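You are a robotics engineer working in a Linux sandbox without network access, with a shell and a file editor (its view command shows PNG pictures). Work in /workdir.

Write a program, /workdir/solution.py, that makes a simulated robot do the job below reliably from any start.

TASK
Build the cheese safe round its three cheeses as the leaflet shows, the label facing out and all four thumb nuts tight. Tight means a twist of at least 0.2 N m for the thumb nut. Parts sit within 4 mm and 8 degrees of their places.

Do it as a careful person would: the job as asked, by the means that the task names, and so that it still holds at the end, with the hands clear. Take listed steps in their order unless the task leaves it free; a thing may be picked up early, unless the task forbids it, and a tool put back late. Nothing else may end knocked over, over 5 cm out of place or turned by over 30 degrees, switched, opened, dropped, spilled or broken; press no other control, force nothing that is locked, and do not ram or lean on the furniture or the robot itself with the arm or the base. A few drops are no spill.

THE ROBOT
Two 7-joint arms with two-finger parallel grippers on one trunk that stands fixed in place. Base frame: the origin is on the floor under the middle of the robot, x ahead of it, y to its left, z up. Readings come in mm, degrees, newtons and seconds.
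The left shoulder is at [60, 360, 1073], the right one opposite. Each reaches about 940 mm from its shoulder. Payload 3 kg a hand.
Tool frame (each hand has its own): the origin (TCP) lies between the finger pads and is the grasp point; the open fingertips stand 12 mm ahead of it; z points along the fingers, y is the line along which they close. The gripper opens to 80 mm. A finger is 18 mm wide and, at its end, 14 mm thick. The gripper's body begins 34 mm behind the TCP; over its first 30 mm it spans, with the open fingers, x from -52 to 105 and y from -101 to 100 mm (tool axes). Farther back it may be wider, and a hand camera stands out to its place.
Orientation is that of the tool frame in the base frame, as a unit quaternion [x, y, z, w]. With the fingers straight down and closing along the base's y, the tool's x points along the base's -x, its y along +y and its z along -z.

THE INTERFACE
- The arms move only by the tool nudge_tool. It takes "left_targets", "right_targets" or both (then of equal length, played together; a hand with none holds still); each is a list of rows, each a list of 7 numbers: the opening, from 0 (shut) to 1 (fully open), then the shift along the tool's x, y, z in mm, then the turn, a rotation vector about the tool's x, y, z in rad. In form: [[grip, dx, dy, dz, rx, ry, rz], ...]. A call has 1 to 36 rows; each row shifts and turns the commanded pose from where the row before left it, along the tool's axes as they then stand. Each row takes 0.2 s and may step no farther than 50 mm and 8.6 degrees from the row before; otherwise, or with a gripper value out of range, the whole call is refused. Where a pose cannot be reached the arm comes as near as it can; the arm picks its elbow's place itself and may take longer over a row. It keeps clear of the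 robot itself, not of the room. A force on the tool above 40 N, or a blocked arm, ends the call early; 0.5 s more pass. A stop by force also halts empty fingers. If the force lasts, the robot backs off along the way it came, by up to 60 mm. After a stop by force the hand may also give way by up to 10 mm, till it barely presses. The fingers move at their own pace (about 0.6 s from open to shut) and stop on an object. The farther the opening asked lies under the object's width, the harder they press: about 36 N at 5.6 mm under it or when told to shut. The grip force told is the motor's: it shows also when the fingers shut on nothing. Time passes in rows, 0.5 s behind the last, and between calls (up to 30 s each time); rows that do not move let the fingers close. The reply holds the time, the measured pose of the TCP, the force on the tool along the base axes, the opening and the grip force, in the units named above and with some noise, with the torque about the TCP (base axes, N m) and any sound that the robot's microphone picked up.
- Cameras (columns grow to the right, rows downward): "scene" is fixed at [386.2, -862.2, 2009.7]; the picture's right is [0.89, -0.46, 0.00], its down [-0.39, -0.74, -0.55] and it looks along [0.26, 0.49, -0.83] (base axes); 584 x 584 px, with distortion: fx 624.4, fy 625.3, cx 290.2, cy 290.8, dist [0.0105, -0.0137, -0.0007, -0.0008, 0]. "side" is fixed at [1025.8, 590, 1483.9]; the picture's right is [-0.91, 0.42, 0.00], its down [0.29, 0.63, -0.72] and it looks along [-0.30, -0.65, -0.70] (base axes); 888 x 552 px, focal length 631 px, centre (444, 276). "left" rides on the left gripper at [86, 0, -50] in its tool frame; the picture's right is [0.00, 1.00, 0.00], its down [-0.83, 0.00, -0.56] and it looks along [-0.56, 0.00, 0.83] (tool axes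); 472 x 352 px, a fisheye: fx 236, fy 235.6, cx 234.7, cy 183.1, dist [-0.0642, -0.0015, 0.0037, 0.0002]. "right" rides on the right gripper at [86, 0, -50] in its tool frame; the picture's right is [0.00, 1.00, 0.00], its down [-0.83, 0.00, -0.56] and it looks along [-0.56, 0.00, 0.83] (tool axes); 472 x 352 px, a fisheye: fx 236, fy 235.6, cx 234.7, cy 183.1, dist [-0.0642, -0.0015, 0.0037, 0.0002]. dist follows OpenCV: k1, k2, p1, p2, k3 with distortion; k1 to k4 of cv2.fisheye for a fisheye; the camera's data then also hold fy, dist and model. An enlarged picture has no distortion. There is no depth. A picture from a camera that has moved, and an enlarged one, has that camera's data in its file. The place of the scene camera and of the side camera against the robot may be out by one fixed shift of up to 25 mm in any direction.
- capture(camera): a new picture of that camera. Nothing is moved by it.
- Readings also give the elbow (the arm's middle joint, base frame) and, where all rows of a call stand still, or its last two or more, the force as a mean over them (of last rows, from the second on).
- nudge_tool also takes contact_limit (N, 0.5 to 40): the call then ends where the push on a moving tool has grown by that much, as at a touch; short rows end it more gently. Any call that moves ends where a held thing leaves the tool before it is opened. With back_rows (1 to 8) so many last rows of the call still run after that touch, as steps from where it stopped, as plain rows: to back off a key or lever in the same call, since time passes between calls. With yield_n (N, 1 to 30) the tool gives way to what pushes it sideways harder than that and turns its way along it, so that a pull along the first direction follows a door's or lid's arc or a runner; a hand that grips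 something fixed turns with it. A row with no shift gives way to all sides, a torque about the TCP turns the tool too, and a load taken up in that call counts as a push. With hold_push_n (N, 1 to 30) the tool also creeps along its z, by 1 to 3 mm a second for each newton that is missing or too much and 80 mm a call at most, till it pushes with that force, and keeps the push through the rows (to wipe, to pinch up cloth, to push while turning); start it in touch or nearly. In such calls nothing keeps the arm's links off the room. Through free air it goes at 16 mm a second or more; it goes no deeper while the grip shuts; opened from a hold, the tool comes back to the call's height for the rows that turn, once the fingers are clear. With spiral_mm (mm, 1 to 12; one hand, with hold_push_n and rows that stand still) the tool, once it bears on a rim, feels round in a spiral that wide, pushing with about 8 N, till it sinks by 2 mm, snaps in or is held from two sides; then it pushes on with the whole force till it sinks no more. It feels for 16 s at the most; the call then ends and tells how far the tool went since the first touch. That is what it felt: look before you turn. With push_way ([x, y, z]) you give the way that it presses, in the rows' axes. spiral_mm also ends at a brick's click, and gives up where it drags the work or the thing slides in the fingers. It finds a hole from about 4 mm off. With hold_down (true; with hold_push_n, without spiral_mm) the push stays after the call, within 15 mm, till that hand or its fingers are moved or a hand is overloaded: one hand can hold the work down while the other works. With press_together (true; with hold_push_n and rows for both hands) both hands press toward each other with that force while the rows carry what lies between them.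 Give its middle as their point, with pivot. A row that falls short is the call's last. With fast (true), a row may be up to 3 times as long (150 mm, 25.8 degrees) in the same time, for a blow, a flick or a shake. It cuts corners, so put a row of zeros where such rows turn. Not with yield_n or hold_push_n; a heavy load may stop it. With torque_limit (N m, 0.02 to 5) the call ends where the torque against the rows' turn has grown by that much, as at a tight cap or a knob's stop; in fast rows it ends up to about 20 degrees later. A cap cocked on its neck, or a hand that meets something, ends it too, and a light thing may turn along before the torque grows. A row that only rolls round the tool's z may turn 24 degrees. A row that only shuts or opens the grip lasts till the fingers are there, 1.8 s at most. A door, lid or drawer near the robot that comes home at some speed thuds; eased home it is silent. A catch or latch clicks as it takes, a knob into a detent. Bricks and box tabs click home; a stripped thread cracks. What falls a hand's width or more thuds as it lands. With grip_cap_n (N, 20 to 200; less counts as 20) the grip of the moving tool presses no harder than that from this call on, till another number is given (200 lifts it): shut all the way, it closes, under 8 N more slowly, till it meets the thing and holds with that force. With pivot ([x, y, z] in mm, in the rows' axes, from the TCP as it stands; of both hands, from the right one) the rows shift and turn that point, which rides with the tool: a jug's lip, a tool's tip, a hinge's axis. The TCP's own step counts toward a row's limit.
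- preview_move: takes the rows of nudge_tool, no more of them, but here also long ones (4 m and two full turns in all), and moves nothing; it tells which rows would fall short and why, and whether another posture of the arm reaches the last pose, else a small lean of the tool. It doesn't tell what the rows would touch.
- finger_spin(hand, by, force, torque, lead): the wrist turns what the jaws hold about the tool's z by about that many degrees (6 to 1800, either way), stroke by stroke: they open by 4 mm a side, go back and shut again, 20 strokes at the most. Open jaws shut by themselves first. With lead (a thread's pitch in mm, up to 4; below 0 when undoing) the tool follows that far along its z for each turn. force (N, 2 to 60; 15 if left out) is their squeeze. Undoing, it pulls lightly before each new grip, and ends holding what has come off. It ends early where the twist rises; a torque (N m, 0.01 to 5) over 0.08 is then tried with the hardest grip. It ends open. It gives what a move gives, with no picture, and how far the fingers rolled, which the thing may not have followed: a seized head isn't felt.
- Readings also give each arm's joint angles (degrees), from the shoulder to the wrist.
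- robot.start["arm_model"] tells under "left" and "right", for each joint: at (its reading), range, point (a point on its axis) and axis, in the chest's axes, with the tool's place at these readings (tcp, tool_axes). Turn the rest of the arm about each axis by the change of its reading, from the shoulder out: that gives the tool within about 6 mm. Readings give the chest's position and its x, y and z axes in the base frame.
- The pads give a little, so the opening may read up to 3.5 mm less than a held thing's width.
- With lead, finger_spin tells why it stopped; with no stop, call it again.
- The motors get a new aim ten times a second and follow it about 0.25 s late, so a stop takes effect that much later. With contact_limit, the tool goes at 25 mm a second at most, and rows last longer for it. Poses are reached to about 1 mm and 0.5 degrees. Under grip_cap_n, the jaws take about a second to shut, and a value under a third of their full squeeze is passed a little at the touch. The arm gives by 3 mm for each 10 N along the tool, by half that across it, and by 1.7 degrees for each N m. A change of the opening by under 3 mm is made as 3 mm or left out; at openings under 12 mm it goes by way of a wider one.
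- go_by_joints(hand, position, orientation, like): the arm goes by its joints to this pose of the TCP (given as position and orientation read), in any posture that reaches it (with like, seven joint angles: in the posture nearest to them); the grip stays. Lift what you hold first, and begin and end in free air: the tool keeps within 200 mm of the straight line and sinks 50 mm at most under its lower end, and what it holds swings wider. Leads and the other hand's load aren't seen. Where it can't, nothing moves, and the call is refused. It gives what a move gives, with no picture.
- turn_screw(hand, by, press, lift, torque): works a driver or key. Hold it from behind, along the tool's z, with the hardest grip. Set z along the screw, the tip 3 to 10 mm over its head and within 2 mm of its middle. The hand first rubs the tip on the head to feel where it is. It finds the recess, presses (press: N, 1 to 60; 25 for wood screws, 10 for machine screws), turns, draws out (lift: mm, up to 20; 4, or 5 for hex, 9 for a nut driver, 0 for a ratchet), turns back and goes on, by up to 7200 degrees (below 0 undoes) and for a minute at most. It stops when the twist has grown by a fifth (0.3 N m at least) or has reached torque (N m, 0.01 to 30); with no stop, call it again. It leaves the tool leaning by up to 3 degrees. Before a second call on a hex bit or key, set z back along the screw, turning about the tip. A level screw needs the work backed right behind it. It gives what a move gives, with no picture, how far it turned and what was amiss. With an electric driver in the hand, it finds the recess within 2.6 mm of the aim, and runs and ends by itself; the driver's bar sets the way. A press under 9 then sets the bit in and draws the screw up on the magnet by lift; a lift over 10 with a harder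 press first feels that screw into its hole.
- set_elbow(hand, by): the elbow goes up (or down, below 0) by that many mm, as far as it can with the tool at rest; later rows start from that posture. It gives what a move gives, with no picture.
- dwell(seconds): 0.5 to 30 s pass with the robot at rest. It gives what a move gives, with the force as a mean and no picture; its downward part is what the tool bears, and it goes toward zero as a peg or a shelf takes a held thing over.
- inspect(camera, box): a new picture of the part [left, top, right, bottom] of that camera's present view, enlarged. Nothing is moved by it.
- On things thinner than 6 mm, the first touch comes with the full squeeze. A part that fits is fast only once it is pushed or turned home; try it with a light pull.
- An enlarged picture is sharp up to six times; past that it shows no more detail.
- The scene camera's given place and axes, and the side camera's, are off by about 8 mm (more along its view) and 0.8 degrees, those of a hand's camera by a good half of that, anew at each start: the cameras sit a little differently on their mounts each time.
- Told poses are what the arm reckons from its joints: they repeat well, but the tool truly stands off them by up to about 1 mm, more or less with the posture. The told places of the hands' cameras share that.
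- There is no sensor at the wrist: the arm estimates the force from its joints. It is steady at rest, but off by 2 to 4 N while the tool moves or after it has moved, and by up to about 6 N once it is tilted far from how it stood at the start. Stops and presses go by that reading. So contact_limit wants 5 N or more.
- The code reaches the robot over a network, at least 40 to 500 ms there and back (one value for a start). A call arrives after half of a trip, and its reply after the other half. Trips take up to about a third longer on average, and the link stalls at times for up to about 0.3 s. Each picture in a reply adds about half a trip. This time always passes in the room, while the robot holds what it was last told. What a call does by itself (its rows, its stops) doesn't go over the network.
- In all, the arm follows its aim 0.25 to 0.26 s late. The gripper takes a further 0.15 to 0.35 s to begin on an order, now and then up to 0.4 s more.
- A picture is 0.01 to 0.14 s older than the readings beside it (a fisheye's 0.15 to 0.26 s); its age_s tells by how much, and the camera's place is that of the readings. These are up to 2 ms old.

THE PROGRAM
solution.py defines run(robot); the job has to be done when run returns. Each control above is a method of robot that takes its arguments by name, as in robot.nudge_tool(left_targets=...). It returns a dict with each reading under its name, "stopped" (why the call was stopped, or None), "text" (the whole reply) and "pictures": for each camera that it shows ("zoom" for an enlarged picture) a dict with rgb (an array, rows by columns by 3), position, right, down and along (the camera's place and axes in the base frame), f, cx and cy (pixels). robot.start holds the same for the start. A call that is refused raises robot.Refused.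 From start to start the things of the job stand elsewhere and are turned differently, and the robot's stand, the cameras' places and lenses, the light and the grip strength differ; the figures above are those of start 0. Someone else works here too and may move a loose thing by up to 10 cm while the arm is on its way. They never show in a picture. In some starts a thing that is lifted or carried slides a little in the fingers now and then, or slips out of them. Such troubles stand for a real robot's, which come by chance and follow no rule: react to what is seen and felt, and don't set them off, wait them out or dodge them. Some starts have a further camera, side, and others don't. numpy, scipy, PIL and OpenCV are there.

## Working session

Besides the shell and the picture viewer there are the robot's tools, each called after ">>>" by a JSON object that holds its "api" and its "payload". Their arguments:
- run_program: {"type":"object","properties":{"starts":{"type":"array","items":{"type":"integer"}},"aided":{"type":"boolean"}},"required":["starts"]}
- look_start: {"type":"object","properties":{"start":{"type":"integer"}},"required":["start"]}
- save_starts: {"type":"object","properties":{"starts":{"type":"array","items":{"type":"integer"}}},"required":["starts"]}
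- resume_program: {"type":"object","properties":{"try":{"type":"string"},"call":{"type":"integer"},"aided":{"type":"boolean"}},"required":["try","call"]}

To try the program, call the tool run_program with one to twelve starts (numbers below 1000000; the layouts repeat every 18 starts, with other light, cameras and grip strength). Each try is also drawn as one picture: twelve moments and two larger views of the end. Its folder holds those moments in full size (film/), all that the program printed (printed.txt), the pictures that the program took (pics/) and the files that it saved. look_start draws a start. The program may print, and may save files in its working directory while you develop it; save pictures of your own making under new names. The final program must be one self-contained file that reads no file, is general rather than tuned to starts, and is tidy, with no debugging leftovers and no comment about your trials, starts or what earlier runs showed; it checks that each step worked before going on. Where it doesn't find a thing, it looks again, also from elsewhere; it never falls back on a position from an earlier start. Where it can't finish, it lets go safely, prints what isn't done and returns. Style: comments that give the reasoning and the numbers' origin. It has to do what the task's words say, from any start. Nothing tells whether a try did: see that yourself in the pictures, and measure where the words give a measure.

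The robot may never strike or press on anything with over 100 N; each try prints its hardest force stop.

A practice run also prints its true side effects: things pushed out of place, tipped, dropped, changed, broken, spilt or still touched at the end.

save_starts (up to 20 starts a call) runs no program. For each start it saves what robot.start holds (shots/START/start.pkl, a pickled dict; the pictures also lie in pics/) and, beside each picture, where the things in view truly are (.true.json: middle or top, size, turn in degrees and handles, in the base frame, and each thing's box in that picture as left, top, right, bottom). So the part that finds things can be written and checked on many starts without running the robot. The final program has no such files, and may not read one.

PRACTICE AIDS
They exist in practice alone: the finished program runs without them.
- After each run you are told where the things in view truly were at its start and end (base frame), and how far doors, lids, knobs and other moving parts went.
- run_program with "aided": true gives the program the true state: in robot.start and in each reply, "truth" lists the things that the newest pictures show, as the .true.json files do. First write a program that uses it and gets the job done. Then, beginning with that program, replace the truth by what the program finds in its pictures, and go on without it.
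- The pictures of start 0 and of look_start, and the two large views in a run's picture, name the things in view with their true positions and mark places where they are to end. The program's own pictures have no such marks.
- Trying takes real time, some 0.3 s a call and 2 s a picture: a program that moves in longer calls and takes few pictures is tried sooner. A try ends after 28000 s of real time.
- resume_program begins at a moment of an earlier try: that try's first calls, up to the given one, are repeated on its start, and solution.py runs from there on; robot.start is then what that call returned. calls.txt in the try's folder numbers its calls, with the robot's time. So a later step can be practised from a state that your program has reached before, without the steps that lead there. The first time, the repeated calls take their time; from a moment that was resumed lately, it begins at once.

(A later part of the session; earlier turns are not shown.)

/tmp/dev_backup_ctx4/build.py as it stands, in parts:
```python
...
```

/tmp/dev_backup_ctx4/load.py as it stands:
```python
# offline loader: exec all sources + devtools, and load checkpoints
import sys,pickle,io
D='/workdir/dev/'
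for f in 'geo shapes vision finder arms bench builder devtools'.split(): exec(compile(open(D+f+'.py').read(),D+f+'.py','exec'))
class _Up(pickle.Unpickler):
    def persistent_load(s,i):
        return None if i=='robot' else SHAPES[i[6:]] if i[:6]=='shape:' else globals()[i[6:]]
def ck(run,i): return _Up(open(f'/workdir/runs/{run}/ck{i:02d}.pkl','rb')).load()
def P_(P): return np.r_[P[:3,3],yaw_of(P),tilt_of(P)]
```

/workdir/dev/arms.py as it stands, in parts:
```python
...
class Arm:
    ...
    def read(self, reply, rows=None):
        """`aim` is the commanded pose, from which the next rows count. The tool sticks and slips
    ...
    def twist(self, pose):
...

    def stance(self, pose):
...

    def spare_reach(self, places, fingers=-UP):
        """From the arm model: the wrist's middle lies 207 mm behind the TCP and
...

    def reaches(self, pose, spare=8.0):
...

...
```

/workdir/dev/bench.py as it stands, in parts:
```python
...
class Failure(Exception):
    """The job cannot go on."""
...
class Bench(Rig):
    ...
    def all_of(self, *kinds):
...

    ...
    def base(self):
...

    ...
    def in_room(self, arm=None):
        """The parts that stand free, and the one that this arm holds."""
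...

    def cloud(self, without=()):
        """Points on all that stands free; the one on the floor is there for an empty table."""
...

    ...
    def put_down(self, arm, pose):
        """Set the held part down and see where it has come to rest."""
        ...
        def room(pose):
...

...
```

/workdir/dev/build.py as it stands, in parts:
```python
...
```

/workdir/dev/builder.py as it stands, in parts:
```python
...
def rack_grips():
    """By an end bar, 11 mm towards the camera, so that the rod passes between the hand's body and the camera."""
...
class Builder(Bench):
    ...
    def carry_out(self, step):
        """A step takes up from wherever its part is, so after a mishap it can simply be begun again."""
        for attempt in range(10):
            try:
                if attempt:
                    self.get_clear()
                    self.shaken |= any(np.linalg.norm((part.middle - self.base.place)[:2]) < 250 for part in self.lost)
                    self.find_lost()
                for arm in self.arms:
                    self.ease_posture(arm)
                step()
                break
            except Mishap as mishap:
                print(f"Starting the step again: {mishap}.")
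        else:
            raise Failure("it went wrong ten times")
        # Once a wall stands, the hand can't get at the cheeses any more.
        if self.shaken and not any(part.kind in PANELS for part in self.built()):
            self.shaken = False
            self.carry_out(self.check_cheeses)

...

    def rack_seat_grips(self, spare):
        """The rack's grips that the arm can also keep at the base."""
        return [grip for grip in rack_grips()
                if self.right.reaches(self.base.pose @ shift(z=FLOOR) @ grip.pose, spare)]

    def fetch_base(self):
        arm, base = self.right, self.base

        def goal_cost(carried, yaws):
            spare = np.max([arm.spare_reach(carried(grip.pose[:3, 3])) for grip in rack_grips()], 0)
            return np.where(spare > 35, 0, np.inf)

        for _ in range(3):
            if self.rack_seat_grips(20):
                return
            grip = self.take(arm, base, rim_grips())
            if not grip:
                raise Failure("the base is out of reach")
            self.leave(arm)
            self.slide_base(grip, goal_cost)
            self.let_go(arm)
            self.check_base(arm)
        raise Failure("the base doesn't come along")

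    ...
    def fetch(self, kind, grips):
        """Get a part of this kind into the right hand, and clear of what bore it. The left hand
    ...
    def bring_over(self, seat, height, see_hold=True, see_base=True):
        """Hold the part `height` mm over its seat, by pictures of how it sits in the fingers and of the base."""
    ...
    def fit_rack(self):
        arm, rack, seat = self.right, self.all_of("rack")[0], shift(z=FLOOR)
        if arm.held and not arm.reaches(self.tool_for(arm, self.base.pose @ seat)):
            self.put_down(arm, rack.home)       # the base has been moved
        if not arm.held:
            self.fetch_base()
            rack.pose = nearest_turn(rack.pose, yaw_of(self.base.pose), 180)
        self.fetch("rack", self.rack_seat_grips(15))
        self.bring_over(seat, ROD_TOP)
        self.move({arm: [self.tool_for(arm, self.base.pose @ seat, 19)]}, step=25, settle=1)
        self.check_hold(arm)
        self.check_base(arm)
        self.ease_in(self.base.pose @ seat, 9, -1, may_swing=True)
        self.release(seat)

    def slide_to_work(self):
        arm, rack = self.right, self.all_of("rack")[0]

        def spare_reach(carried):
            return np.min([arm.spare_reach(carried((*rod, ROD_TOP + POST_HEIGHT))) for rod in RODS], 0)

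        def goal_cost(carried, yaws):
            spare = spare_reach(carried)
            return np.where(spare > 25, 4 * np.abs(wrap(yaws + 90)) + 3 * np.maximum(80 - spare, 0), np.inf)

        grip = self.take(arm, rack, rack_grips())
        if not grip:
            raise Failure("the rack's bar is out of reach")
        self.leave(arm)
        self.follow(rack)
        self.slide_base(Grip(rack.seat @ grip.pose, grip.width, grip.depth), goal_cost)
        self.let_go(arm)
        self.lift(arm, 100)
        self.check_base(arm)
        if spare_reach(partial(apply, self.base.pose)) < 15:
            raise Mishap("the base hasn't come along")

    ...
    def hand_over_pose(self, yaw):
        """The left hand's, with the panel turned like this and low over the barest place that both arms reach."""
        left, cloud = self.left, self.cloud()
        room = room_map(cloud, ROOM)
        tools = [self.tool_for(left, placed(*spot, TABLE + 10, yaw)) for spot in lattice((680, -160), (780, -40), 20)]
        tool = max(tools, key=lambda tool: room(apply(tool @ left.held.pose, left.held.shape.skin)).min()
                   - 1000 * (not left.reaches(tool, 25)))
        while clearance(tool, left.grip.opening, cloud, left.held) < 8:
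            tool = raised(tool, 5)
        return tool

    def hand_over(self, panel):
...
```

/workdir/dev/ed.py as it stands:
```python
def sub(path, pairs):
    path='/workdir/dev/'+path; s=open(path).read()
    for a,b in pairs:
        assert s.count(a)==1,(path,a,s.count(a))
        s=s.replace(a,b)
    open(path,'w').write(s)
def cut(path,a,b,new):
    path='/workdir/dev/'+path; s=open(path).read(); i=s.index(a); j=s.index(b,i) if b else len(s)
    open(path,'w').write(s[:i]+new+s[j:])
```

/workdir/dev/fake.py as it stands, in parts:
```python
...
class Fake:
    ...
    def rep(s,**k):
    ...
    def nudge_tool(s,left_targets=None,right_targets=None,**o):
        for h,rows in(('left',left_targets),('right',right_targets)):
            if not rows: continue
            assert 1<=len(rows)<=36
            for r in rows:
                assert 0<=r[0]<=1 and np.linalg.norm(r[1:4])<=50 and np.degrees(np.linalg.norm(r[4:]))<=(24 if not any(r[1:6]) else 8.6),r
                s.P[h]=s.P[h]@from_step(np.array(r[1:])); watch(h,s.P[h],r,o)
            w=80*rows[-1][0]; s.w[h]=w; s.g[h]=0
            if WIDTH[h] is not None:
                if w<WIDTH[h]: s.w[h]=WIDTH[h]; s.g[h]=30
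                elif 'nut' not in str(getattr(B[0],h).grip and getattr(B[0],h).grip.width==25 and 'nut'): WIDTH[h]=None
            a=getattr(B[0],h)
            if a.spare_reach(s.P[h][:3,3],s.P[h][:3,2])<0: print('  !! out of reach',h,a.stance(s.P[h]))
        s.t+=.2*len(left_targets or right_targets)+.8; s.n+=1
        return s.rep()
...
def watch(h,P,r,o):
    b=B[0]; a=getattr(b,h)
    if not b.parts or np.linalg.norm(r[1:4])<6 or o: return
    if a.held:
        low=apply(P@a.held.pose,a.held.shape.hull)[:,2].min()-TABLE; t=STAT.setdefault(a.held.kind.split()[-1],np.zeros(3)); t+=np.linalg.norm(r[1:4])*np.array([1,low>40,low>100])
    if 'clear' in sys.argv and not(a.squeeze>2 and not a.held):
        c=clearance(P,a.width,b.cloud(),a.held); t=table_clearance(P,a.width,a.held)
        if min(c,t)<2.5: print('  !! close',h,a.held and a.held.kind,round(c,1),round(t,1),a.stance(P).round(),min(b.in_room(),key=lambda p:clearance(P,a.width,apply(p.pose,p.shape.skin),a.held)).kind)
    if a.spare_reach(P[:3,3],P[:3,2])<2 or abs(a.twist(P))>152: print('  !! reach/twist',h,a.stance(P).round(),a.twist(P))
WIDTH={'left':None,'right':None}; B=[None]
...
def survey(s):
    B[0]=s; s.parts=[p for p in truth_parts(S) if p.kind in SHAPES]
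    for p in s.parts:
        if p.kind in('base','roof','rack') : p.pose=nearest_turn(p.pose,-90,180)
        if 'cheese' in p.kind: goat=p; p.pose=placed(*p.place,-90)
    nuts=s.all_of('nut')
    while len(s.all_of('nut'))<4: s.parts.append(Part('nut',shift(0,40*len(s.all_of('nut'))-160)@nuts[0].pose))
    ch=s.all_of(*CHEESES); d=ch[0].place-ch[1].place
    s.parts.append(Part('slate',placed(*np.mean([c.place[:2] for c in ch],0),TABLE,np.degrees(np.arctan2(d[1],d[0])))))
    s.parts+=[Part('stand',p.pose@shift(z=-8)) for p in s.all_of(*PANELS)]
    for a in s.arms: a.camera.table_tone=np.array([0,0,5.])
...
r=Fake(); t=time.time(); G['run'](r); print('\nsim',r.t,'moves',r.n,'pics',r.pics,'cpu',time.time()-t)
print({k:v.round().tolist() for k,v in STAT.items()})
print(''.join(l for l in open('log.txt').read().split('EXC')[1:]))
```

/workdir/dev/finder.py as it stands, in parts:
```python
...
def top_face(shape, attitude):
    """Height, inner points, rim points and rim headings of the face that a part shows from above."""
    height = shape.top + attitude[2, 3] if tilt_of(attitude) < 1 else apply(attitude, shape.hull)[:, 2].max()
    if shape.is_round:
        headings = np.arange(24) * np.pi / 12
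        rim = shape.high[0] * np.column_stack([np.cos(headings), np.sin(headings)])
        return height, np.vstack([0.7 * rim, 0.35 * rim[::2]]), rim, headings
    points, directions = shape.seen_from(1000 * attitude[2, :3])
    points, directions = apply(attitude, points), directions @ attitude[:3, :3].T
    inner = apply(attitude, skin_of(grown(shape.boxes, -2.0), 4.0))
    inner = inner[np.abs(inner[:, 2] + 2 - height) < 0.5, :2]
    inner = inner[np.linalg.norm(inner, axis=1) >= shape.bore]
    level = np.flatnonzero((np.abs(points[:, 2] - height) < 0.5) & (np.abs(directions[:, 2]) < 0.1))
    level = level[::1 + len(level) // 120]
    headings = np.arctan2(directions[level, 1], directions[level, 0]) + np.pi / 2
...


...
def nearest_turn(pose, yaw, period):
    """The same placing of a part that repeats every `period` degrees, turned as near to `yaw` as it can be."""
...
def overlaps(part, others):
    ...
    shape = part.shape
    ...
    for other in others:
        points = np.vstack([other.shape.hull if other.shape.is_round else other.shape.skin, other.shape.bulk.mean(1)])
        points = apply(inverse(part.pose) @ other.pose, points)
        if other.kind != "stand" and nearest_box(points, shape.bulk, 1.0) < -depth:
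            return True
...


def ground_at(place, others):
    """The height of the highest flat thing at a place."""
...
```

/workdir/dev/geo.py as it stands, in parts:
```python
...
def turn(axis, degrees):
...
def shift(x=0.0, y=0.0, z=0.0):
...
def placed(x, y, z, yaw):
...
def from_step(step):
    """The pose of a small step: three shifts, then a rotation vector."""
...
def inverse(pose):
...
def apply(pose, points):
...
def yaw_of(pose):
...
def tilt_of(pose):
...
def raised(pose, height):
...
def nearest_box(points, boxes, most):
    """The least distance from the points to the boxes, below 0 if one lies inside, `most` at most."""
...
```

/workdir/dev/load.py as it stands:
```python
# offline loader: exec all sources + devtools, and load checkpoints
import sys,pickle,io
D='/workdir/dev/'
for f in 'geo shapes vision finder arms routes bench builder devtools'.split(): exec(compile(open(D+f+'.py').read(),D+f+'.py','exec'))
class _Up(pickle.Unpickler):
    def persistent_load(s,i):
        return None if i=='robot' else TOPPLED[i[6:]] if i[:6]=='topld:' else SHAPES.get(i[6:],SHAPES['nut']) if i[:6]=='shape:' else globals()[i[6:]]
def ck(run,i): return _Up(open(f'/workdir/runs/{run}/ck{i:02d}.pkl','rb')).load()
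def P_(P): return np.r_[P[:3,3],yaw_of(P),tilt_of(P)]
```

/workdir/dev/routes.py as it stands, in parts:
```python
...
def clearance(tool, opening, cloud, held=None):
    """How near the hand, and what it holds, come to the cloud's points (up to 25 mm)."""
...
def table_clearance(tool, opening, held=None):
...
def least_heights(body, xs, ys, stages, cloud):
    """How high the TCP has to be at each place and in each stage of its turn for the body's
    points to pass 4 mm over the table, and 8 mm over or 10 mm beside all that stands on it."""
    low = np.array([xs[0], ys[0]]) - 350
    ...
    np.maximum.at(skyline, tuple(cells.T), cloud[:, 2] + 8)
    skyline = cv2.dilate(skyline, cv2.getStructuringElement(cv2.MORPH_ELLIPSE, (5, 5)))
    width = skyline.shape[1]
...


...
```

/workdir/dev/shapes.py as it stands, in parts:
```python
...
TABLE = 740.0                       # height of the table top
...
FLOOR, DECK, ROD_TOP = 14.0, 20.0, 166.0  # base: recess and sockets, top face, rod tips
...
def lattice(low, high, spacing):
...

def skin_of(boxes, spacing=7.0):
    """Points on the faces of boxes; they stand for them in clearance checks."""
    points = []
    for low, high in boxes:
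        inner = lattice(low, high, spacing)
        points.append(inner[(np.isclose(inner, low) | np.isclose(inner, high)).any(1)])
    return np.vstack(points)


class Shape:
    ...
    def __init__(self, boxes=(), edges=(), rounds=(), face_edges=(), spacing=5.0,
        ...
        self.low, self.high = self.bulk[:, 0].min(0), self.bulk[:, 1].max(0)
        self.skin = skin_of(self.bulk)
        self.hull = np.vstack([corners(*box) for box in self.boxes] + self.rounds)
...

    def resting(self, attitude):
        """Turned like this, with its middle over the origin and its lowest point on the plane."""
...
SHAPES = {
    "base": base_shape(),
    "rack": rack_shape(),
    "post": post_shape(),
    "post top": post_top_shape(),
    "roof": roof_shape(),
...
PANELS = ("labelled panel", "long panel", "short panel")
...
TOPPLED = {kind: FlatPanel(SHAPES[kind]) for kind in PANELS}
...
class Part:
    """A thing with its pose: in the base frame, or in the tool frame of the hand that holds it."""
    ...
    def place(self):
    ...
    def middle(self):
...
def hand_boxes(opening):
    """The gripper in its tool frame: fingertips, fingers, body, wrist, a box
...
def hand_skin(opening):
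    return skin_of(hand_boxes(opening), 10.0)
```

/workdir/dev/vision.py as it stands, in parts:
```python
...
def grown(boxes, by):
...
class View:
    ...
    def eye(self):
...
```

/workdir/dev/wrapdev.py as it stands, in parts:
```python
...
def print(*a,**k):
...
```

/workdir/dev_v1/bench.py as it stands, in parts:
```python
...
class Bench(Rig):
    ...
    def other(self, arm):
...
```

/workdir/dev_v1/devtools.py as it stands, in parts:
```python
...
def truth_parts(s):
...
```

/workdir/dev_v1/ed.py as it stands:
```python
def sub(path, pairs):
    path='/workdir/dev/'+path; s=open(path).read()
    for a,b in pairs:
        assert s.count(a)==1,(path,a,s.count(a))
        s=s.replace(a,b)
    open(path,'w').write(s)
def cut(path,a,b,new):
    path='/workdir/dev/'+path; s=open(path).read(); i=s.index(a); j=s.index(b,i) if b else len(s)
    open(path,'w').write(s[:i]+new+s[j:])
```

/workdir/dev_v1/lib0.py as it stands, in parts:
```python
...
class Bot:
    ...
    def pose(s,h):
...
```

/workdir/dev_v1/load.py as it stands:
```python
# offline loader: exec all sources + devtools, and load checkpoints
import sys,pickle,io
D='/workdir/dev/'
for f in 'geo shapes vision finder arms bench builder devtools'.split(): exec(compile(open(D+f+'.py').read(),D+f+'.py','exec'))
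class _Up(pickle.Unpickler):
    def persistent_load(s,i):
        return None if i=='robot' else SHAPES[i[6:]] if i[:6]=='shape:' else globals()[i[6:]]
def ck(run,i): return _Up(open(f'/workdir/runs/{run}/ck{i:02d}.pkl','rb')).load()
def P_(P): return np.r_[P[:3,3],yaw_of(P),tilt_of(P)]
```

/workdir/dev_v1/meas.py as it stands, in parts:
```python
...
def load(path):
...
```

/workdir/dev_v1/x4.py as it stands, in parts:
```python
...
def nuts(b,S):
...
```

```bash
cd /workdir/dev; python3 - <<'EOF'
exec(open('/workdir/dev/ed.py').read())
sub('fake.py',[("""    while len(s.all_of('nut'))<4: s.parts.append(Part('nut',shift(0,40*len(s.all_of('nut'))-160)@nuts[0].pose))
""","""    while len(s.all_of('nut'))<4:
        q=np.r_[RNG.uniform((630,-20),(730,80)),TABLE]
        if min(np.linalg.norm((p.place-q)[:2]) for p in s.parts)>RNG.uniform(42,60): s.parts.append(Part('nut',shift(*q)))
"""),
("STAT={}\n","""STAT={}; RNG=np.random.default_rng(int(sys.argv[1])); A=dict(a.split('=') for a in sys.argv if '=' in a); FELL=set()
def fake_search(s,part):
    others=[p for p in s.in_room() if p is not part]; k=part.kind
    if part in FELL:
        FELL.discard(part)
        for i in range(500):
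            shape=TOPPLED.get(k,SHAPES[k]); att=turn('x',RNG.choice([90,-90]) if k in TOPPLED else RNG.choice([180,90]) if k=='nut' else 103 if k=='ashed cheese' else RNG.choice([180,90]) if 'cheese' in k else 0)
            yaw=yaw_of(part.pose)+RNG.normal()*25 if k in PANELS else RNG.uniform(0,360)
            g=Part(k,placed(*(part.middle[:2]+RNG.normal(size=2)*(40+i)),TABLE,yaw)@shape.resting(att),shape=shape)
            if g.middle[0]>590 and clearance(shift(0,0,3000),0,s.cloud([part]))>0 and nearest_box(apply(inverse(g.pose),s.cloud([part])),np.array([[g.shape.low,g.shape.high]]),9)>3: break
        part.pose,part.shape=g.pose,shape
    elif k not in PANELS:
        t=tilt_of(part.pose); up=part.pose[:3,2]
        if t<(11 if k=='post' else 45): part.shape=SHAPES[k]; att=np.eye(4)
        else: att=turn('z',np.degrees(np.arctan2(up[1],up[0])))@turn('y',90 if t<112 or k=='post' else 180)
        part.pose=shift(*part.middle[:2],ground_at(part.middle,others))@part.shape.resting(att)
    else: part.pose=shift(z=TABLE+3-part.middle[2])@part.pose
    print('\\n  search',k,part.middle.round(),'yaw %.0f tilt %.0f'%(yaw_of(part.pose),tilt_of(part.pose)),'t',round(s.robot.t))
Bench.search=fake_search
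"""),
("    if a.held:\n        low","""    if a.held and a.held.kind.split()[-1] in A.get('drop','').split(',') and WIDTH[h] and RNG.random()<float(A.get('p',.02)):
        WIDTH[h]=None; FELL.add(a.held); return True
    if a.held:
        low"""),
("watch(h,s.P[h],r,o)\n","\n                if watch(h,s.P[h],r,o): s.w[h]=0; s.g[h]=0; return s.rep(stopped='the held thing left the tool')\n"),
("from_step(np.array(r[1:])); \n","from_step(np.array(r[1:]))\n"),
("        s.t+=.2*len","        s.t+=.2*len"),
("print(''.join(l for l in open('log.txt').read().split('EXC')[1:]))","print(''.join(l.split('PRINT')[0][-700:] for l in open('log.txt').read().split('EXC')[1:]))"),
])
EOF
python3 build.py; for s in 0 1 2 3 4 5 6 7 8; do python3 fake.py $s clear > /tmp/f$s.txt 2>&1; done & for s in 9 10 11 12 13 14 15 16 17; do python3 fake.py $s clear > /tmp/f$s.txt 2>&1; done; wait; for s in $(seq 0 17); do echo "== $s"; grep -oE "!! .*|FAILED.*|sim .*|Starting.*" /tmp/f$s.txt | cut -c1-130| head -6; done
```

```text
== 0
sim 1047.6999999999969 moves 390 pics 127 cpu 9.235247611999512
== 1
FAILED slide the base to the work place Failure('there is no way to slide the base to where the arm can work on it')
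sim 63.30000000000002 moves 32 pics 11 cpu 1.3472492694854736
== 2
!! close right None 2.2 25.0 [ 677. -430.  815.  252.   -0.    0.] ashed cheese
sim 1053.6999999999973 moves 389 pics 127 cpu 9.754942655563354
== 3
!! close right ashed cheese 1.1 25.0 [ 739. -385.  802.  235.   -0.   -0.] goat cheese
!! close right ashed cheese 1.1 25.0 [ 739. -385.  787.  235.   -0.   -0.] goat cheese
!! close right None -0.9 25.0 [ 739. -385.  815.  235.   -0.   -0.] ashed cheese
!! close right washed cheese -0.1 25.0 [ 735. -434.  823.  265.   -0.    0.] ashed cheese
!! close right washed cheese -0.1 25.0 [ 735. -434.  801.  265.   -0.    0.] ashed cheese
!! close right washed cheese -0.1 25.0 [ 735. -434.  786.  265.   -0.   -0.] ashed cheese
== 4
sim 1018.0999999999973 moves 371 pics 121 cpu 9.377317190170288
== 5
!! close right None 2.2 25.0 [ 672. -437.  815.  282.   -0.    0.] ashed cheese
sim 1062.3999999999971 moves 399 pics 130 cpu 9.235905170440674
== 6
sim 1056.299999999997 moves 389 pics 127 cpu 8.685016632080078
== 7
sim 1035.399999999997 moves 381 pics 124 cpu 8.733179569244385
== 8
FAILED rack Failure('no rack can be taken where it is')
sim 45.9 moves 22 pics 5 cpu 1.4055075645446777
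== 9
!! close left None -1.3 25.0 [760. -53. 895.  90. -45.  -0.] labelled panel
sim 1052.2999999999968 moves 391 pics 127 cpu 9.553138732910156
== 10
sim 1049.099999999997 moves 390 pics 127 cpu 9.659013986587524
== 11
!! close right None 2.2 25.0 [ 674. -432.  815.  286.   -0.    0.] ashed cheese
sim 1024.5999999999972 moves 380 pics 124 cpu 8.606440544128418
== 12
!! close right None -1.6 25.0 [ 756. -113.  865.  280.   -0.    0.] base
!! close right None -2.8 25.0 [ 756. -113.  828.  280.   -0.    0.] base
!! close right None -2.8 25.0 [ 756. -113.  802.  280.   -0.    0.] base
!! close right None -2.8 25.0 [ 756. -113.  778.  280.   -0.    0.] base
!! close right None -2.8 25.0 [ 747. -101.  798.  270.   -0.    0.] base
!! close right None -2.8 25.0 [ 747. -101.  828.  270.   -0.    0.] base
== 13
!! close right roof 25.0 0.8 [ 876. -413.  782.  270.   -0.    9.] base
!! close right None -2.8 25.0 [768. -56. 862. 264.  -0.  -0.] base
!! close right None -2.8 25.0 [768. -56. 827. 264.  -0.  -0.] base
!! close right None -2.8 25.0 [768. -56. 803. 264.  -0.  -0.] base
!! close right None -2.8 25.0 [768. -56. 778. 264.  -0.   0.] base
!! close right None -2.8 25.0 [760. -60. 797. 259.  -0.   0.] base
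== 14
sim 1031.3999999999967 moves 380 pics 124 cpu 9.22965931892395
== 15
!! close right None -1.6 25.0 [ 766. -116.  865.  285.   -0.    0.] base
!! close right None -2.8 25.0 [ 766. -116.  827.  285.   -0.    0.] base
!! close right None -2.8 25.0 [ 766. -116.  802.  285.   -0.    0.] base
!! close right None -2.8 25.0 [ 766. -116.  778.  285.   -0.    0.] base
!! close right None -2.8 25.0 [ 736. -129.  798.  280.   -0.    0.] base
!! close right None -2.8 25.0 [ 736. -129.  828.  280.   -0.    0.] base
== 16
sim 1037.999999999997 moves 381 pics 124 cpu 8.532540559768677
== 17
sim 1051.7999999999968 moves 387 pics 126 cpu 9.211564064025879
```

```bash
cd /workdir/dev; cat > /tmp/d1.py <<'EOF'
exec(open('/workdir/dev/load.py').read())
import pickle
class _U(_Up):
    def find_class(s,m,n): return globals()[n] if m=='sol' else super().find_class(m,n)
b=_U(open('/tmp/fake_start8/ck03.pkl','rb')).load()
rack=b.all_of('rack')[0]; print(P_(rack.pose),P_(b.base.pose))
for g in rack_grips():
    t=rack.pose@g.pose; print([ (a.name,a.spare_reach(t[:3,3]).round(),round(a.twist(t))) for a in b.arms],table_clearance(t,g.opening),clearance(t,g.opening,b.cloud([rack])),b.right.reaches(b.base.pose@shift(z=FLOOR)@g.pose,15))
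b=_U(open('/tmp/fake_start1/ck04.pkl','rb')).load()
for p in b.parts: print(p.kind,P_(p.pose))
EOF
python3 /tmp/d1.py; cat /tmp/f8.txt | head -20
```

```text
[ 655. -430.  740.  -90.    0.] [ 807. -119.  740.  -61.    0.]
[('left', np.float64(-117.0), 95), ('right', np.float64(213.0), -46)] 13.5 1.5 True
[('left', np.float64(-131.0), -86), ('right', np.float64(191.0), 134)] 13.5 1.5 True
[('left', np.float64(-248.0), 101), ('right', np.float64(194.0), -30)] 13.5 25.0 False
[('left', np.float64(-260.0), -80), ('right', np.float64(173.0), 149)] 13.5 25.0 False
base [798. -55. 740. -90.   0.]
post [616. 107. 740. -80.   0.]
post [681. 173. 740. 122.   0.]
post [631. 244. 740. -39.   0.]
post [694. 360. 740. 169.   0.]
rack [798. -55. 754. -90.   0.]
goat cheese [ 621. -172.  748.  -90.    0.]
ashed cheese [ 624. -247.  748.  -90.    0.]
washed cheese [618. -97. 748. -90.   0.]
long panel [863. 317. 748. -20.   0.]
short panel [845. 268. 748. -20.   0.]
short panel [828. 219. 748. -20.   0.]
labelled panel [809.88 169.17 748.   -20.     0.  ]
roof [ 680. -690.  740.  180.    0.]
nut [596. -27. 740. -92.   0.]
nut [590.  47. 740. -59.   0.]
nut [681.18  75.05 740.     0.     0.  ]
nut [724.86  11.18 740.     0.     0.  ]
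slate [ 621.   -172.    740.     92.29    0.  ]
stand [863. 317. 740. -20.   0.]
stand [845. 268. 740. -20.   0.]
stand [828. 219. 740. -20.   0.]
stand [809.88 169.17 740.   -20.     0.  ]
0 look round 0; 1 clear the roof out of the way 22; 2 bring the base within reach 14; 
FAILED rack Failure('no rack can be taken where it is')

sim 45.9 moves 22 pics 5 cpu 1.4055075645446777
{'roof': [447.0, 0.0, 0.0]}
 Traceback (most recent call last):
  File "solution.py", line 2616, in run
    b.carry_out(step)
    ~~~~~~~~~~~^^^^^^
  File "solution.py", line 1864, in carry_out
    step()
    ~~~~^^
  File "solution.py", line 2095, in fit_rack
    self.fetch("rack", self.rack_seat_grips(15))
    ~~~~~~~~~~^^^^^^^^^^^^^^^^^^^^^^^^^^^^^^^^^^
  File "solution.py", line 2015, in fetch
    raise Failure(f"no {kind} can be taken where it is")
sol.Failure: no rack can be taken where it is

[23 36] 
```

```bash
cd /workdir/dev; cat >> /tmp/d1.py <<'EOF'
print()
b=_U(open('/tmp/fake_start8/ck03.pkl','rb')).load()
rack=b.all_of('rack')[0]
for p in b.parts:
    if p.place[1]<0: print(p.kind,P_(p.pose),[round(clearance(rack.pose@g.pose,g.opening,apply(p.pose,p.shape.skin)),1) for g in rack_grips()])
b=_U(open('/tmp/fake_start1/ck04.pkl','rb')).load()
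rack=b.all_of('rack')[0]; arm=b.right
for g in rack_grips():
    t=rack.pose@g.pose; print(arm.stance(t),arm.spare_reach(t[:3,3]),arm.twist(t))
for s in range(18):
    P=truth_parts(s); print(s,[(p.kind[:4],*P_(p.pose)[[0,1,3]].round().tolist()) for p in P if p.kind in('base','rack','roof','goat cheese','ashed cheese','washed cheese')])
EOF
python3 /tmp/d1.py | sed -n '/^$/,$p' | sed 's/np.float64//g; s/\.0,/,/g; s/\.0)/)/g'
```

```text
base [ 807. -119.  740.  -61.    0.] [(25), (25), (25), (25)]
rack [ 655. -430.  740.  -90.    0.] [(2.7), (2.7), (2.7), (2.7)]
goat cheese [ 637. -212.  748.  -90.    0.] [(24), (24), (25), (25)]
ashed cheese [ 642. -287.  748.  -90.    0.] [(1.5), (1.5), (25), (25)]
washed cheese [ 632. -137.  748.  -90.    0.] [(25), (25), (25), (25)]
roof [ 680. -690.  740.  180.    0.] [(25), (25), (25), (25)]
nut [593. -20. 740. -83.   0.] [(25), (25), (25), (25)]
slate [ 637.   -212.    740.     93.81    0.  ] [(5.5), (5.5), (25), (25)]
[787.   27.  779.5 180.   -0.   -0. ] -21.656921828144277 -73.0274720479901
[809.   27.  779.5 360.   -0.    0. ] -41.01027588983288 107.67510239731149
[ 787.  -137.   779.5  180.    -0.    -0. ] 41.0264885611947 -62.05287284554174
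[ 809.  -137.   779.5  360.    -0.     0. ] 20.134040458751883 118.42013643057265
0 [('base', 801, -130, -88), ('rack', 616, -448, -92), ('goat', 641, -193, -89), ('ashe', 642, -268, -89), ('wash', 639, -118, -89), ('roof', 832, -442, -101)]
1 [('base', 798, -55, -90), ('rack', 645, -477, -111), ('goat', 621, -172, -88), ('ashe', 624, -247, -88), ('wash', 618, -97, -88), ('roof', 851, -362, -77)]
2 [('base', 817, -90, -93), ('rack', 644, -400, -90), ('goat', 621, -164, -96), ('ashe', 613, -239, -96), ('wash', 629, -90, -96), ('roof', 839, -368, -74)]
3 [('base', 839, -75, -70), ('rack', 659, -440, -94), ('goat', 619, -204, -96), ('ashe', 611, -279, -96), ('wash', 626, -130, -96), ('roof', 851, -442, -104)]
4 [('base', 819, -106, -85), ('rack', 632, -469, -81), ('goat', 655, -180, -93), ('ashe', 651, -255, -93), ('wash', 660, -105, -93), ('roof', 845, -432, -73)]
5 [('base', 812, -137, -98), ('rack', 648, -477, -103), ('goat', 631, -170, -95), ('ashe', 624, -245, -95), ('wash', 638, -95, -95), ('roof', 845, -411, -85)]
6 [('base', 824, -131, -87), ('rack', 628, -454, -93), ('goat', 616, -191, -85), ('ashe', 623, -266, -85), ('wash', 610, -117, -85), ('roof', 813, -411, -92)]
7 [('base', 831, -126, -101), ('rack', 643, -426, -103), ('goat', 638, -188, -96), ('ashe', 630, -262, -96), ('wash', 645, -113, -96), ('roof', 837, -430, -89)]
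8 [('base', 827, -99, -71), ('rack', 655, -430, -90), ('goat', 637, -212, -86), ('ashe', 642, -287, -86), ('wash', 632, -137, -86), ('roof', 819, -386, -86)]
9 [('base', 810, -119, -98), ('rack', 643, -438, -88), ('goat', 640, -212, -91), ('ashe', 639, -287, -91), ('wash', 642, -137, -91), ('roof', 827, -438, -91)]
10 [('base', 840, -112, -103), ('rack', 630, -471, -102), ('goat', 650, -181, -87), ('ashe', 654, -256, -87), ('wash', 646, -106, -87), ('roof', 825, -435, -98)]
11 [('base', 844, -112, -99), ('rack', 649, -458, -89), ('goat', 621, -176, -95), ('ashe', 615, -251, -95), ('wash', 627, -102, -95), ('roof', 843, -446, -96)]
12 [('base', 827, -116, -80), ('rack', 638, -461, -96), ('goat', 618, -194, -92), ('ashe', 616, -269, -92), ('wash', 621, -119, -92), ('roof', 859, -415, -97)]
13 [('base', 836, -78, -96), ('rack', 659, -440, -97), ('goat', 623, -211, -92), ('ashe', 621, -286, -92), ('wash', 625, -136, -92), ('roof', 876, -413, -90)]
14 [('base', 820, -143, -92), ('rack', 640, -443, -98), ('goat', 642, -210, -91), ('ashe', 641, -285, -91), ('wash', 643, -135, -91), ('roof', 819, -413, -86)]
15 [('base', 837, -112, -75), ('rack', 642, -468, -75), ('goat', 626, -170, -91), ('ashe', 625, -245, -91), ('wash', 627, -95, -91), ('roof', 854, -431, -86)]
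16 [('base', 804, -59, -94), ('rack', 695, -462, -89), ('goat', 625, -179, -87), ('ashe', 628, -254, -87), ('wash', 621, -104, -87), ('roof', 859, -368, -95)]
17 [('base', 837, -76, -82), ('rack', 644, -438, -78), ('goat', 639, -208, -85), ('ashe', 646, -283, -85), ('wash', 632, -134, -85), ('roof', 866, -411, -83)]
```

```bash
cd /workdir/dev; python3 - <<'EOF'
exec(open('/workdir/dev/ed.py').read())
sub('fake.py',[("if min(np.linalg.norm((p.place-q)[:2]) for p in s.parts)>RNG.uniform(42,60):","if np.linalg.norm((s.cloud()-q)[:,:2],axis=1).min()>RNG.uniform(25,50):")])
sub('shapes.py',[
('''def skin_of(boxes, spacing=7.0):
    """Points on the faces of boxes; they stand for them in clearance checks."""
    points = []
    for low, high in boxes:
        inner = lattice(low, high, spacing)
        points.append(inner[(np.isclose(inner, low) | np.isclose(inner, high)).any(1)])
    return np.vstack(points)
''','''def skin_of(boxes, rounds=(), spacing=7.0):
    """Points on the faces of boxes and turned bodies; they stand for them in clearance checks."""
    points = []
    for low, high in boxes:
        inner = lattice(low, high, spacing)
        points.append(inner[(np.isclose(inner, low) | np.isclose(inner, high)).any(1)])
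    for x, y, profile in rounds:
        line = np.array([(0, profile[0][1]), *profile, (0, profile[-1][1])])
        for a, b in zip(line, line[1:]):
            points += [[(x + r * np.cos(angle), y + r * np.sin(angle), z) for angle in np.arange(0, 6.28, 6.28 / int(r + 2))]
                       for r, z in np.linspace(a, b, int(np.linalg.norm(b - a) / spacing) + 2)[1:]]
    return np.vstack(points)
'''),
("self.skin = skin_of(self.bulk)","self.skin = skin_of(self.boxes, rounds)"),
("skin_of(hand_boxes(opening), 10.0)","skin_of(hand_boxes(opening), spacing=10.0)"),
])
sub('finder.py',[("skin_of(grown(shape.boxes, -2.0), 4.0)","skin_of(grown(shape.boxes, -2.0), spacing=4.0)"),
("""        points = np.vstack([other.shape.hull if other.shape.is_round else other.shape.skin, other.shape.bulk.mean(1)])
        points = apply(inverse(part.pose) @ other.pose, points)
""","""        points = apply(inverse(part.pose) @ other.pose, np.vstack([other.shape.skin, other.shape.bulk.mean(1)]))
""")])
cut('builder.py','    def rack_seat_grips','    def fetch_base','''    def rack_seat(self, grip, spare):
        """The rack's seat, turned either way, at which the arm can keep this grip; None if there is none."""
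        seats = placed(0, 0, FLOOR, 0), placed(0, 0, FLOOR, 180)
        return next((seat for seat in seats if self.right.reaches(self.base.pose @ seat @ grip.pose, spare)), None)

''')
sub('builder.py',[("            if self.rack_seat_grips(20):\n","            if any(self.rack_seat(grip, 20) is not None for grip in rack_grips()):\n")])
cut('builder.py','        arm, rack, seat = self.right, self.all_of("rack")[0], shift(z=FLOOR)','        self.bring_over(seat, ROD_TOP)','''        arm, rack = self.right, self.all_of("rack")[0]
        if arm.held and self.rack_seat(arm.grip, 8) is None:
            self.put_down(arm, rack.home)       # the base has been moved
        if not arm.held:
            self.fetch_base()
            rack.pose = nearest_turn(rack.pose, yaw_of(self.base.pose), 180)
        grips = [grip for grip in rack_grips() if self.rack_seat(grip, 15) is not None]
        for grip in grips:
            grip.drawback = abs(yaw_of(self.rack_seat(grip, 15))) / 10     # it is turned round only if need be
        self.fetch("rack", grips)
        seat = self.rack_seat(arm.grip, 8)
''')
sub('builder.py',[("""        tool = max(tools, key=lambda tool: room(apply(tool @ left.held.pose, left.held.shape.skin)).min()
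                   - 1000 * (not left.reaches(tool, 25)))
        while clearance(tool, left.grip.opening, cloud, left.held) < 8:
            tool = raised(tool, 5)
        return tool
""","""        tools.sort(key=lambda tool: -room(apply(tool @ panel.pose, panel.shape.skin)).min())
        for height, tool in product(range(0, 200, 5), tools):
            tool = raised(tool, height)
            if (left.reaches(tool, 25) and clearance(tool, left.grip.opening, cloud, panel) > 8
                    and clearance(tool @ shift(z=-left.grip.hover), left.grip.opening, cloud) > 12):
                return tool
        raise Failure("there is no room to hand the panel over")
"""),
("        left, cloud = self.left, self.cloud()\n","        left, panel, cloud = self.left, self.left.held, self.cloud()\n")])
EOF
cat > fakeall.sh <<'EOF'
#!/bin/bash
# fakeall.sh offset args...
o=$1; shift; cd /workdir/dev
for s in 0 1 2 3 4 5 6 7 8; do python3 fake.py $((s+o)) "$@" > /tmp/f$s.txt 2>&1; done & for s in 9 10 11 12 13 14 15 16 17; do python3 fake.py $((s+o)) "$@" > /tmp/f$s.txt 2>&1; done; wait
EOF
chmod +x fakeall.sh; python3 build.py; ./fakeall.sh 0 clear; for s in $(seq 0 17); do echo "== $s" $(grep -oE "FAILED.*|sim [0-9]*|Starting.*" /tmp/f$s.txt); grep -oE "!! .*" /tmp/f$s.txt | grep -v "None.*base" | cut -c1-130| head -4; done
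```

```text
== 0 sim 1043
== 1 sim 1055
== 2 sim 1051
== 3 sim 1038
== 4 sim 1017
== 5 sim 1062
== 6 sim 1067
== 7 sim 1034
== 8 sim 1058
== 9 sim 1048
== 10 sim 1048
== 11 sim 1022
== 12 sim 1089
== 13 sim 1056
!! close right roof 25.0 0.8 [ 876. -413.  782.  270.   -0.    9.] base
!! close left long panel 1.6 25.0 [614. 373. 878. 139. -45.  -0.] short panel
== 14 sim 1030
== 15 sim 1030
== 16 sim 1038
== 17 sim 1046
```

```bash
cd /workdir/dev; python3 - <<'EOF'
exec(open('/workdir/dev/ed.py').read())
sub('routes.py',[("cv2.MORPH_ELLIPSE, (5, 5)","cv2.MORPH_ELLIPSE, (7, 7)"),("8 mm over or 10 mm beside","8 mm over or 15 mm beside")])
EOF
python3 build.py stop=16; time ./fakeall.sh 0 clear drop=panel p=0.015; for s in $(seq 0 17); do echo "== $s" $(grep -oE "FAILED.*|sim [0-9]*|cpu [0-9]*" /tmp/f$s.txt); grep -oE "!! .*|search.*|Starting.{25,60}" /tmp/f$s.txt | grep -v "None.*base" | sed 's/Starting the step again//' | cut -c1-100| head -12; done
```

```text
== 0 FAILED short panel TypeError("type function doesn't define __round__ method") sim 411 cpu 4
: the held thing left the tool.
search(self.lost[0])
search
search',k,part.middle.round(),'yaw %.0f tilt %.0f'%(yaw_of(part.pose),tilt_of(part.pose)),'t',round(
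== 1 FAILED long panel TypeError("type function doesn't define __round__ method") sim 358 cpu 4
: the held thing left the tool.
search(self.lost[0])
search
search',k,part.middle.round(),'yaw %.0f tilt %.0f'%(yaw_of(part.pose),tilt_of(part.pose)),'t',round(
== 2 FAILED short panel TypeError("type function doesn't define __round__ method") sim 423 cpu 4
: the held thing left the tool.
search(self.lost[0])
search
search',k,part.middle.round(),'yaw %.0f tilt %.0f'%(yaw_of(part.pose),tilt_of(part.pose)),'t',round(
== 3 FAILED short panel TypeError("type function doesn't define __round__ method") sim 441 cpu 6
: the held thing left the tool.
search(self.lost[0])
search
search',k,part.middle.round(),'yaw %.0f tilt %.0f'%(yaw_of(part.pose),tilt_of(part.pose)),'t',round(
== 4 FAILED short panel TypeError("type function doesn't define __round__ method") sim 402 cpu 5
: the held thing left the tool.
search(self.lost[0])
search
search',k,part.middle.round(),'yaw %.0f tilt %.0f'%(yaw_of(part.pose),tilt_of(part.pose)),'t',round(
== 5 FAILED long panel TypeError("type function doesn't define __round__ method") sim 356 cpu 4
: the held thing left the tool.
search(self.lost[0])
search
search',k,part.middle.round(),'yaw %.0f tilt %.0f'%(yaw_of(part.pose),tilt_of(part.pose)),'t',round(
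== 6 FAILED short panel TypeError("type function doesn't define __round__ method") sim 419 cpu 4
: the held thing left the tool.
search(self.lost[0])
search
search',k,part.middle.round(),'yaw %.0f tilt %.0f'%(yaw_of(part.pose),tilt_of(part.pose)),'t',round(
== 7 FAILED long panel TypeError("type function doesn't define __round__ method") sim 338 cpu 4
: the held thing left the tool.
search(self.lost[0])
search
search',k,part.middle.round(),'yaw %.0f tilt %.0f'%(yaw_of(part.pose),tilt_of(part.pose)),'t',round(
== 8 FAILED short panel TypeError("type function doesn't define __round__ method") sim 444 cpu 6
: the held thing left the tool.
search(self.lost[0])
search
search',k,part.middle.round(),'yaw %.0f tilt %.0f'%(yaw_of(part.pose),tilt_of(part.pose)),'t',round(
== 9 FAILED long panel TypeError("type function doesn't define __round__ method") sim 354 cpu 4
: the held thing left the tool.
search(self.lost[0])
search
search',k,part.middle.round(),'yaw %.0f tilt %.0f'%(yaw_of(part.pose),tilt_of(part.pose)),'t',round(
== 10 FAILED short panel TypeError("type function doesn't define __round__ method") sim 396 cpu 4
: the held thing left the tool.
search(self.lost[0])
search
search',k,part.middle.round(),'yaw %.0f tilt %.0f'%(yaw_of(part.pose),tilt_of(part.pose)),'t',round(
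== 11 FAILED labelled panel TypeError("type function doesn't define __round__ method") sim 537 cpu 6
: the held thing left the tool.
search(self.lost[0])
search
search',k,part.middle.round(),'yaw %.0f tilt %.0f'%(yaw_of(part.pose),tilt_of(part.pose)),'t',round(
== 12 FAILED short panel TypeError("type function doesn't define __round__ method") sim 463 cpu 6
: the held thing left the tool.
search(self.lost[0])
search
search',k,part.middle.round(),'yaw %.0f tilt %.0f'%(yaw_of(part.pose),tilt_of(part.pose)),'t',round(
== 13 FAILED long panel TypeError("type function doesn't define __round__ method") sim 383 cpu 5
!! close right roof 25.0 0.8 [ 876. -413.  782.  270.   -0.    9.] base
: the held thing left the tool.
search(self.lost[0])
search
search',k,part.middle.round(),'yaw %.0f tilt %.0f'%(yaw_of(part.pose),tilt_of(part.pose)),'t',round(
== 14 FAILED short panel TypeError("type function doesn't define __round__ method") sim 399 cpu 5
: the held thing left the tool.
search(self.lost[0])
search
search',k,part.middle.round(),'yaw %.0f tilt %.0f'%(yaw_of(part.pose),tilt_of(part.pose)),'t',round(
== 15 FAILED labelled panel TypeError("type function doesn't define __round__ method") sim 546 cpu 7
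: the held thing left the tool.
search(self.lost[0])
search
search',k,part.middle.round(),'yaw %.0f tilt %.0f'%(yaw_of(part.pose),tilt_of(part.pose)),'t',round(
== 16 FAILED short panel TypeError("type function doesn't define __round__ method") sim 406 cpu 4
: the held thing left the tool.
search(self.lost[0])
search
search',k,part.middle.round(),'yaw %.0f tilt %.0f'%(yaw_of(part.pose),tilt_of(part.pose)),'t',round(
== 17 FAILED long panel TypeError("type function doesn't define __round__ method") sim 351 cpu 5
: the held thing left the tool.
search(self.lost[0])
search
search',k,part.middle.round(),'yaw %.0f tilt %.0f'%(yaw_of(part.pose),tilt_of(part.pose)),'t',round(
real	0m53.897s
user	1m40.769s
sys	0m2.466s
```

```bash
cd /workdir/dev; sed -i "s/round(s.robot.t)/round(s.robot._r.t)/" fake.py; cat > fsum.sh <<'EOF'
for s in $(seq 0 17); do echo "== $s" $(grep -oE "FAILED.{0,90}|sim [0-9]*|cpu [0-9]*" /tmp/f$s.txt | head -3) "|" $(grep -E "^  search" /tmp/f$s.txt | sed -E 's/  search //; s/panel//; s/ t [0-9]+//; s/\. / /g; s/ +/ /g' | head -${1:-5} | tr '\n' ';'); grep -oE "!! .*|Starting.*" /tmp/f$s.txt | grep -v "None.*base\|left the tool\|right roof 25" | sed 's/Starting the step again//' | cut -c1-100| head -${2:-3}; done
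EOF
time ./fakeall.sh 0 clear drop=panel p=0.015; bash fsum.sh
```

```text
== 0 FAILED short panel Failure('the short panel can be neither taken nor slid where it is') sim 535 cpu 7 | short [794 6 743.] yaw -19 tilt 90;short [584 46 743.] yaw 121 tilt 90;short [ 870 -591 743.] yaw -1 tilt 90;
== 1 sim 702 cpu 12 | long [812 -11 743.] yaw -22 tilt 90;long [632 49 743.] yaw -32 tilt 90;long [612 59 743.] yaw -32 tilt 90;
== 2 FAILED short panel Failure('the short panel can be neither taken nor slid where it is') sim 655 cpu 14 | short [680 249 743.] yaw -50 tilt 90;short [630 249 743.] yaw -50 tilt 90;short [590 249 743.] yaw -50 tilt 90;short [675 242 743.] yaw -28 tilt 90;short [585 252 743.] yaw -38 tilt 90;
== 3 FAILED short panel Failure('the short panel can be neither taken nor slid where it is') sim 441 cpu 6 | short [ 981 -399 743.] yaw 172 tilt 90;
== 4 FAILED short panel Failure('the short panel can be neither taken nor slid where it is') sim 542 cpu 15 | short [ 880 -219 743.] yaw -151 tilt 90;short [630 41 743.] yaw 119 tilt 90;short [590 41 743.] yaw 119 tilt 90;short [ 862 -503 743.] yaw 21 tilt 90;
== 5 FAILED short panel Failure('the short panel can be neither taken nor slid where it is') sim 744 cpu 19 | long [ 738 -156 743.] yaw -98 tilt 90;long [598 94 743.] yaw -58 tilt 90;long [797 -55 743.] yaw -66 tilt 90;long [607 85 743.] yaw 144 tilt 90;long [ 856 -441 743.] yaw 86 tilt 90;
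== 6 FAILED labelled panel Failure('the labelled panel can be neither taken nor slid where it is') sim 579 cpu 8 | short [697 236 743.] yaw 6 tilt 90;short [587 236 743.] yaw 126 tilt 90;labelled [936 64 743.] yaw 20 tilt 90;
== 7 sim 604 cpu 8 | long [655 341 743.] yaw 21 tilt 90;long [595 351 743.] yaw 121 tilt 90;
== 8 FAILED short panel Failure('the short panel can be neither taken nor slid where it is') sim 444 cpu 6 | short [ 946 -339 743.] yaw -163 tilt 90;
== 9 sim 857 cpu 14 | long [738 341 743.] yaw 11 tilt 90;long [598 351 743.] yaw 121 tilt 90;long [ 845 -194 743.] yaw 72 tilt 90;long [605 126 743.] yaw -38 tilt 90;long [609 111 743.] yaw 15 tilt 90;
== 10 FAILED labelled panel Failure('the labelled panel can be neither taken nor slid where it is') sim 658 cpu 9 | short [ 819 -106 743.] yaw -52 tilt 90;short [629 44 743.] yaw -32 tilt 90;short [589 44 743.] yaw -32 tilt 90;labelled [ 861 -286 743.] yaw -105 tilt 90;
== 11 FAILED labelled panel Failure('the labelled panel can be neither taken nor slid where it is') sim 537 cpu 6 | labelled [ 918 -444 743.] yaw -79 tilt 90;
== 12 FAILED short panel Failure('the short panel can be neither taken nor slid where it is') sim 557 cpu 10 | short [ 732 -157 743.] yaw -91 tilt 90;short [582 3 743.] yaw -61 tilt 90;short [ 841 -520 743.] yaw -167 tilt 90;
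!! close right None -2.0 25.0 [655.  75. 830. 360.  -0.   0.] labelled panel
!! close right None -2.7 25.0 [655.  75. 800. 360.  -0.   0.] labelled panel
!! close right None 2.0 23.0 [655.  75. 775. 360.  -0.   0.] labelled panel
== 13 FAILED long panel Failure('the long panel can be neither taken nor slid where it is') sim 383 cpu 5 | long [ 892 -213 743.] yaw -94 tilt 90;
== 14 FAILED short panel Failure('the short panel can be neither taken nor slid where it is') sim 399 cpu 5 | short [918 -40 743.] yaw 39 tilt 90;
== 15 FAILED labelled panel Failure('the labelled panel can be neither taken nor slid where it is') sim 688 cpu 11 | labelled [ 857 -323 743.] yaw -76 tilt 90;labelled [647 77 743.] yaw -56 tilt 90;labelled [607 87 743.] yaw -46 tilt 90;labelled [ 952 -593 743.] yaw -97 tilt 90;
== 16 sim 768 cpu 12 | short [614 263 743.] yaw -90 tilt 90;short [584 263 743.] yaw 150 tilt 90;short [ 793 -154 743.] yaw 116 tilt 90;short [583 66 743.] yaw -34 tilt 90;short [ 855 -195 743.] yaw -113 tilt 90;
== 17 FAILED short panel Failure('the short panel can be neither taken nor slid where it is') sim 603 cpu 23 | long [701 388 743.] yaw -89 tilt 90;long [611 388 743.] yaw 141 tilt 90;long [633 175 743.] yaw 144 tilt 90;long [643 165 743.] yaw 124 tilt 90;long [603 145 743.] yaw 124 tilt 90;
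!! close left None 2.3 25.0 [688. 102. 820. 124.  -0.   0.] labelled panel
!! close left None 2.3 25.0 [688. 102. 778. 124.  -0.   0.] labelled panel
real	1m44.263s
user	3m20.714s
sys	0m4.095s
```

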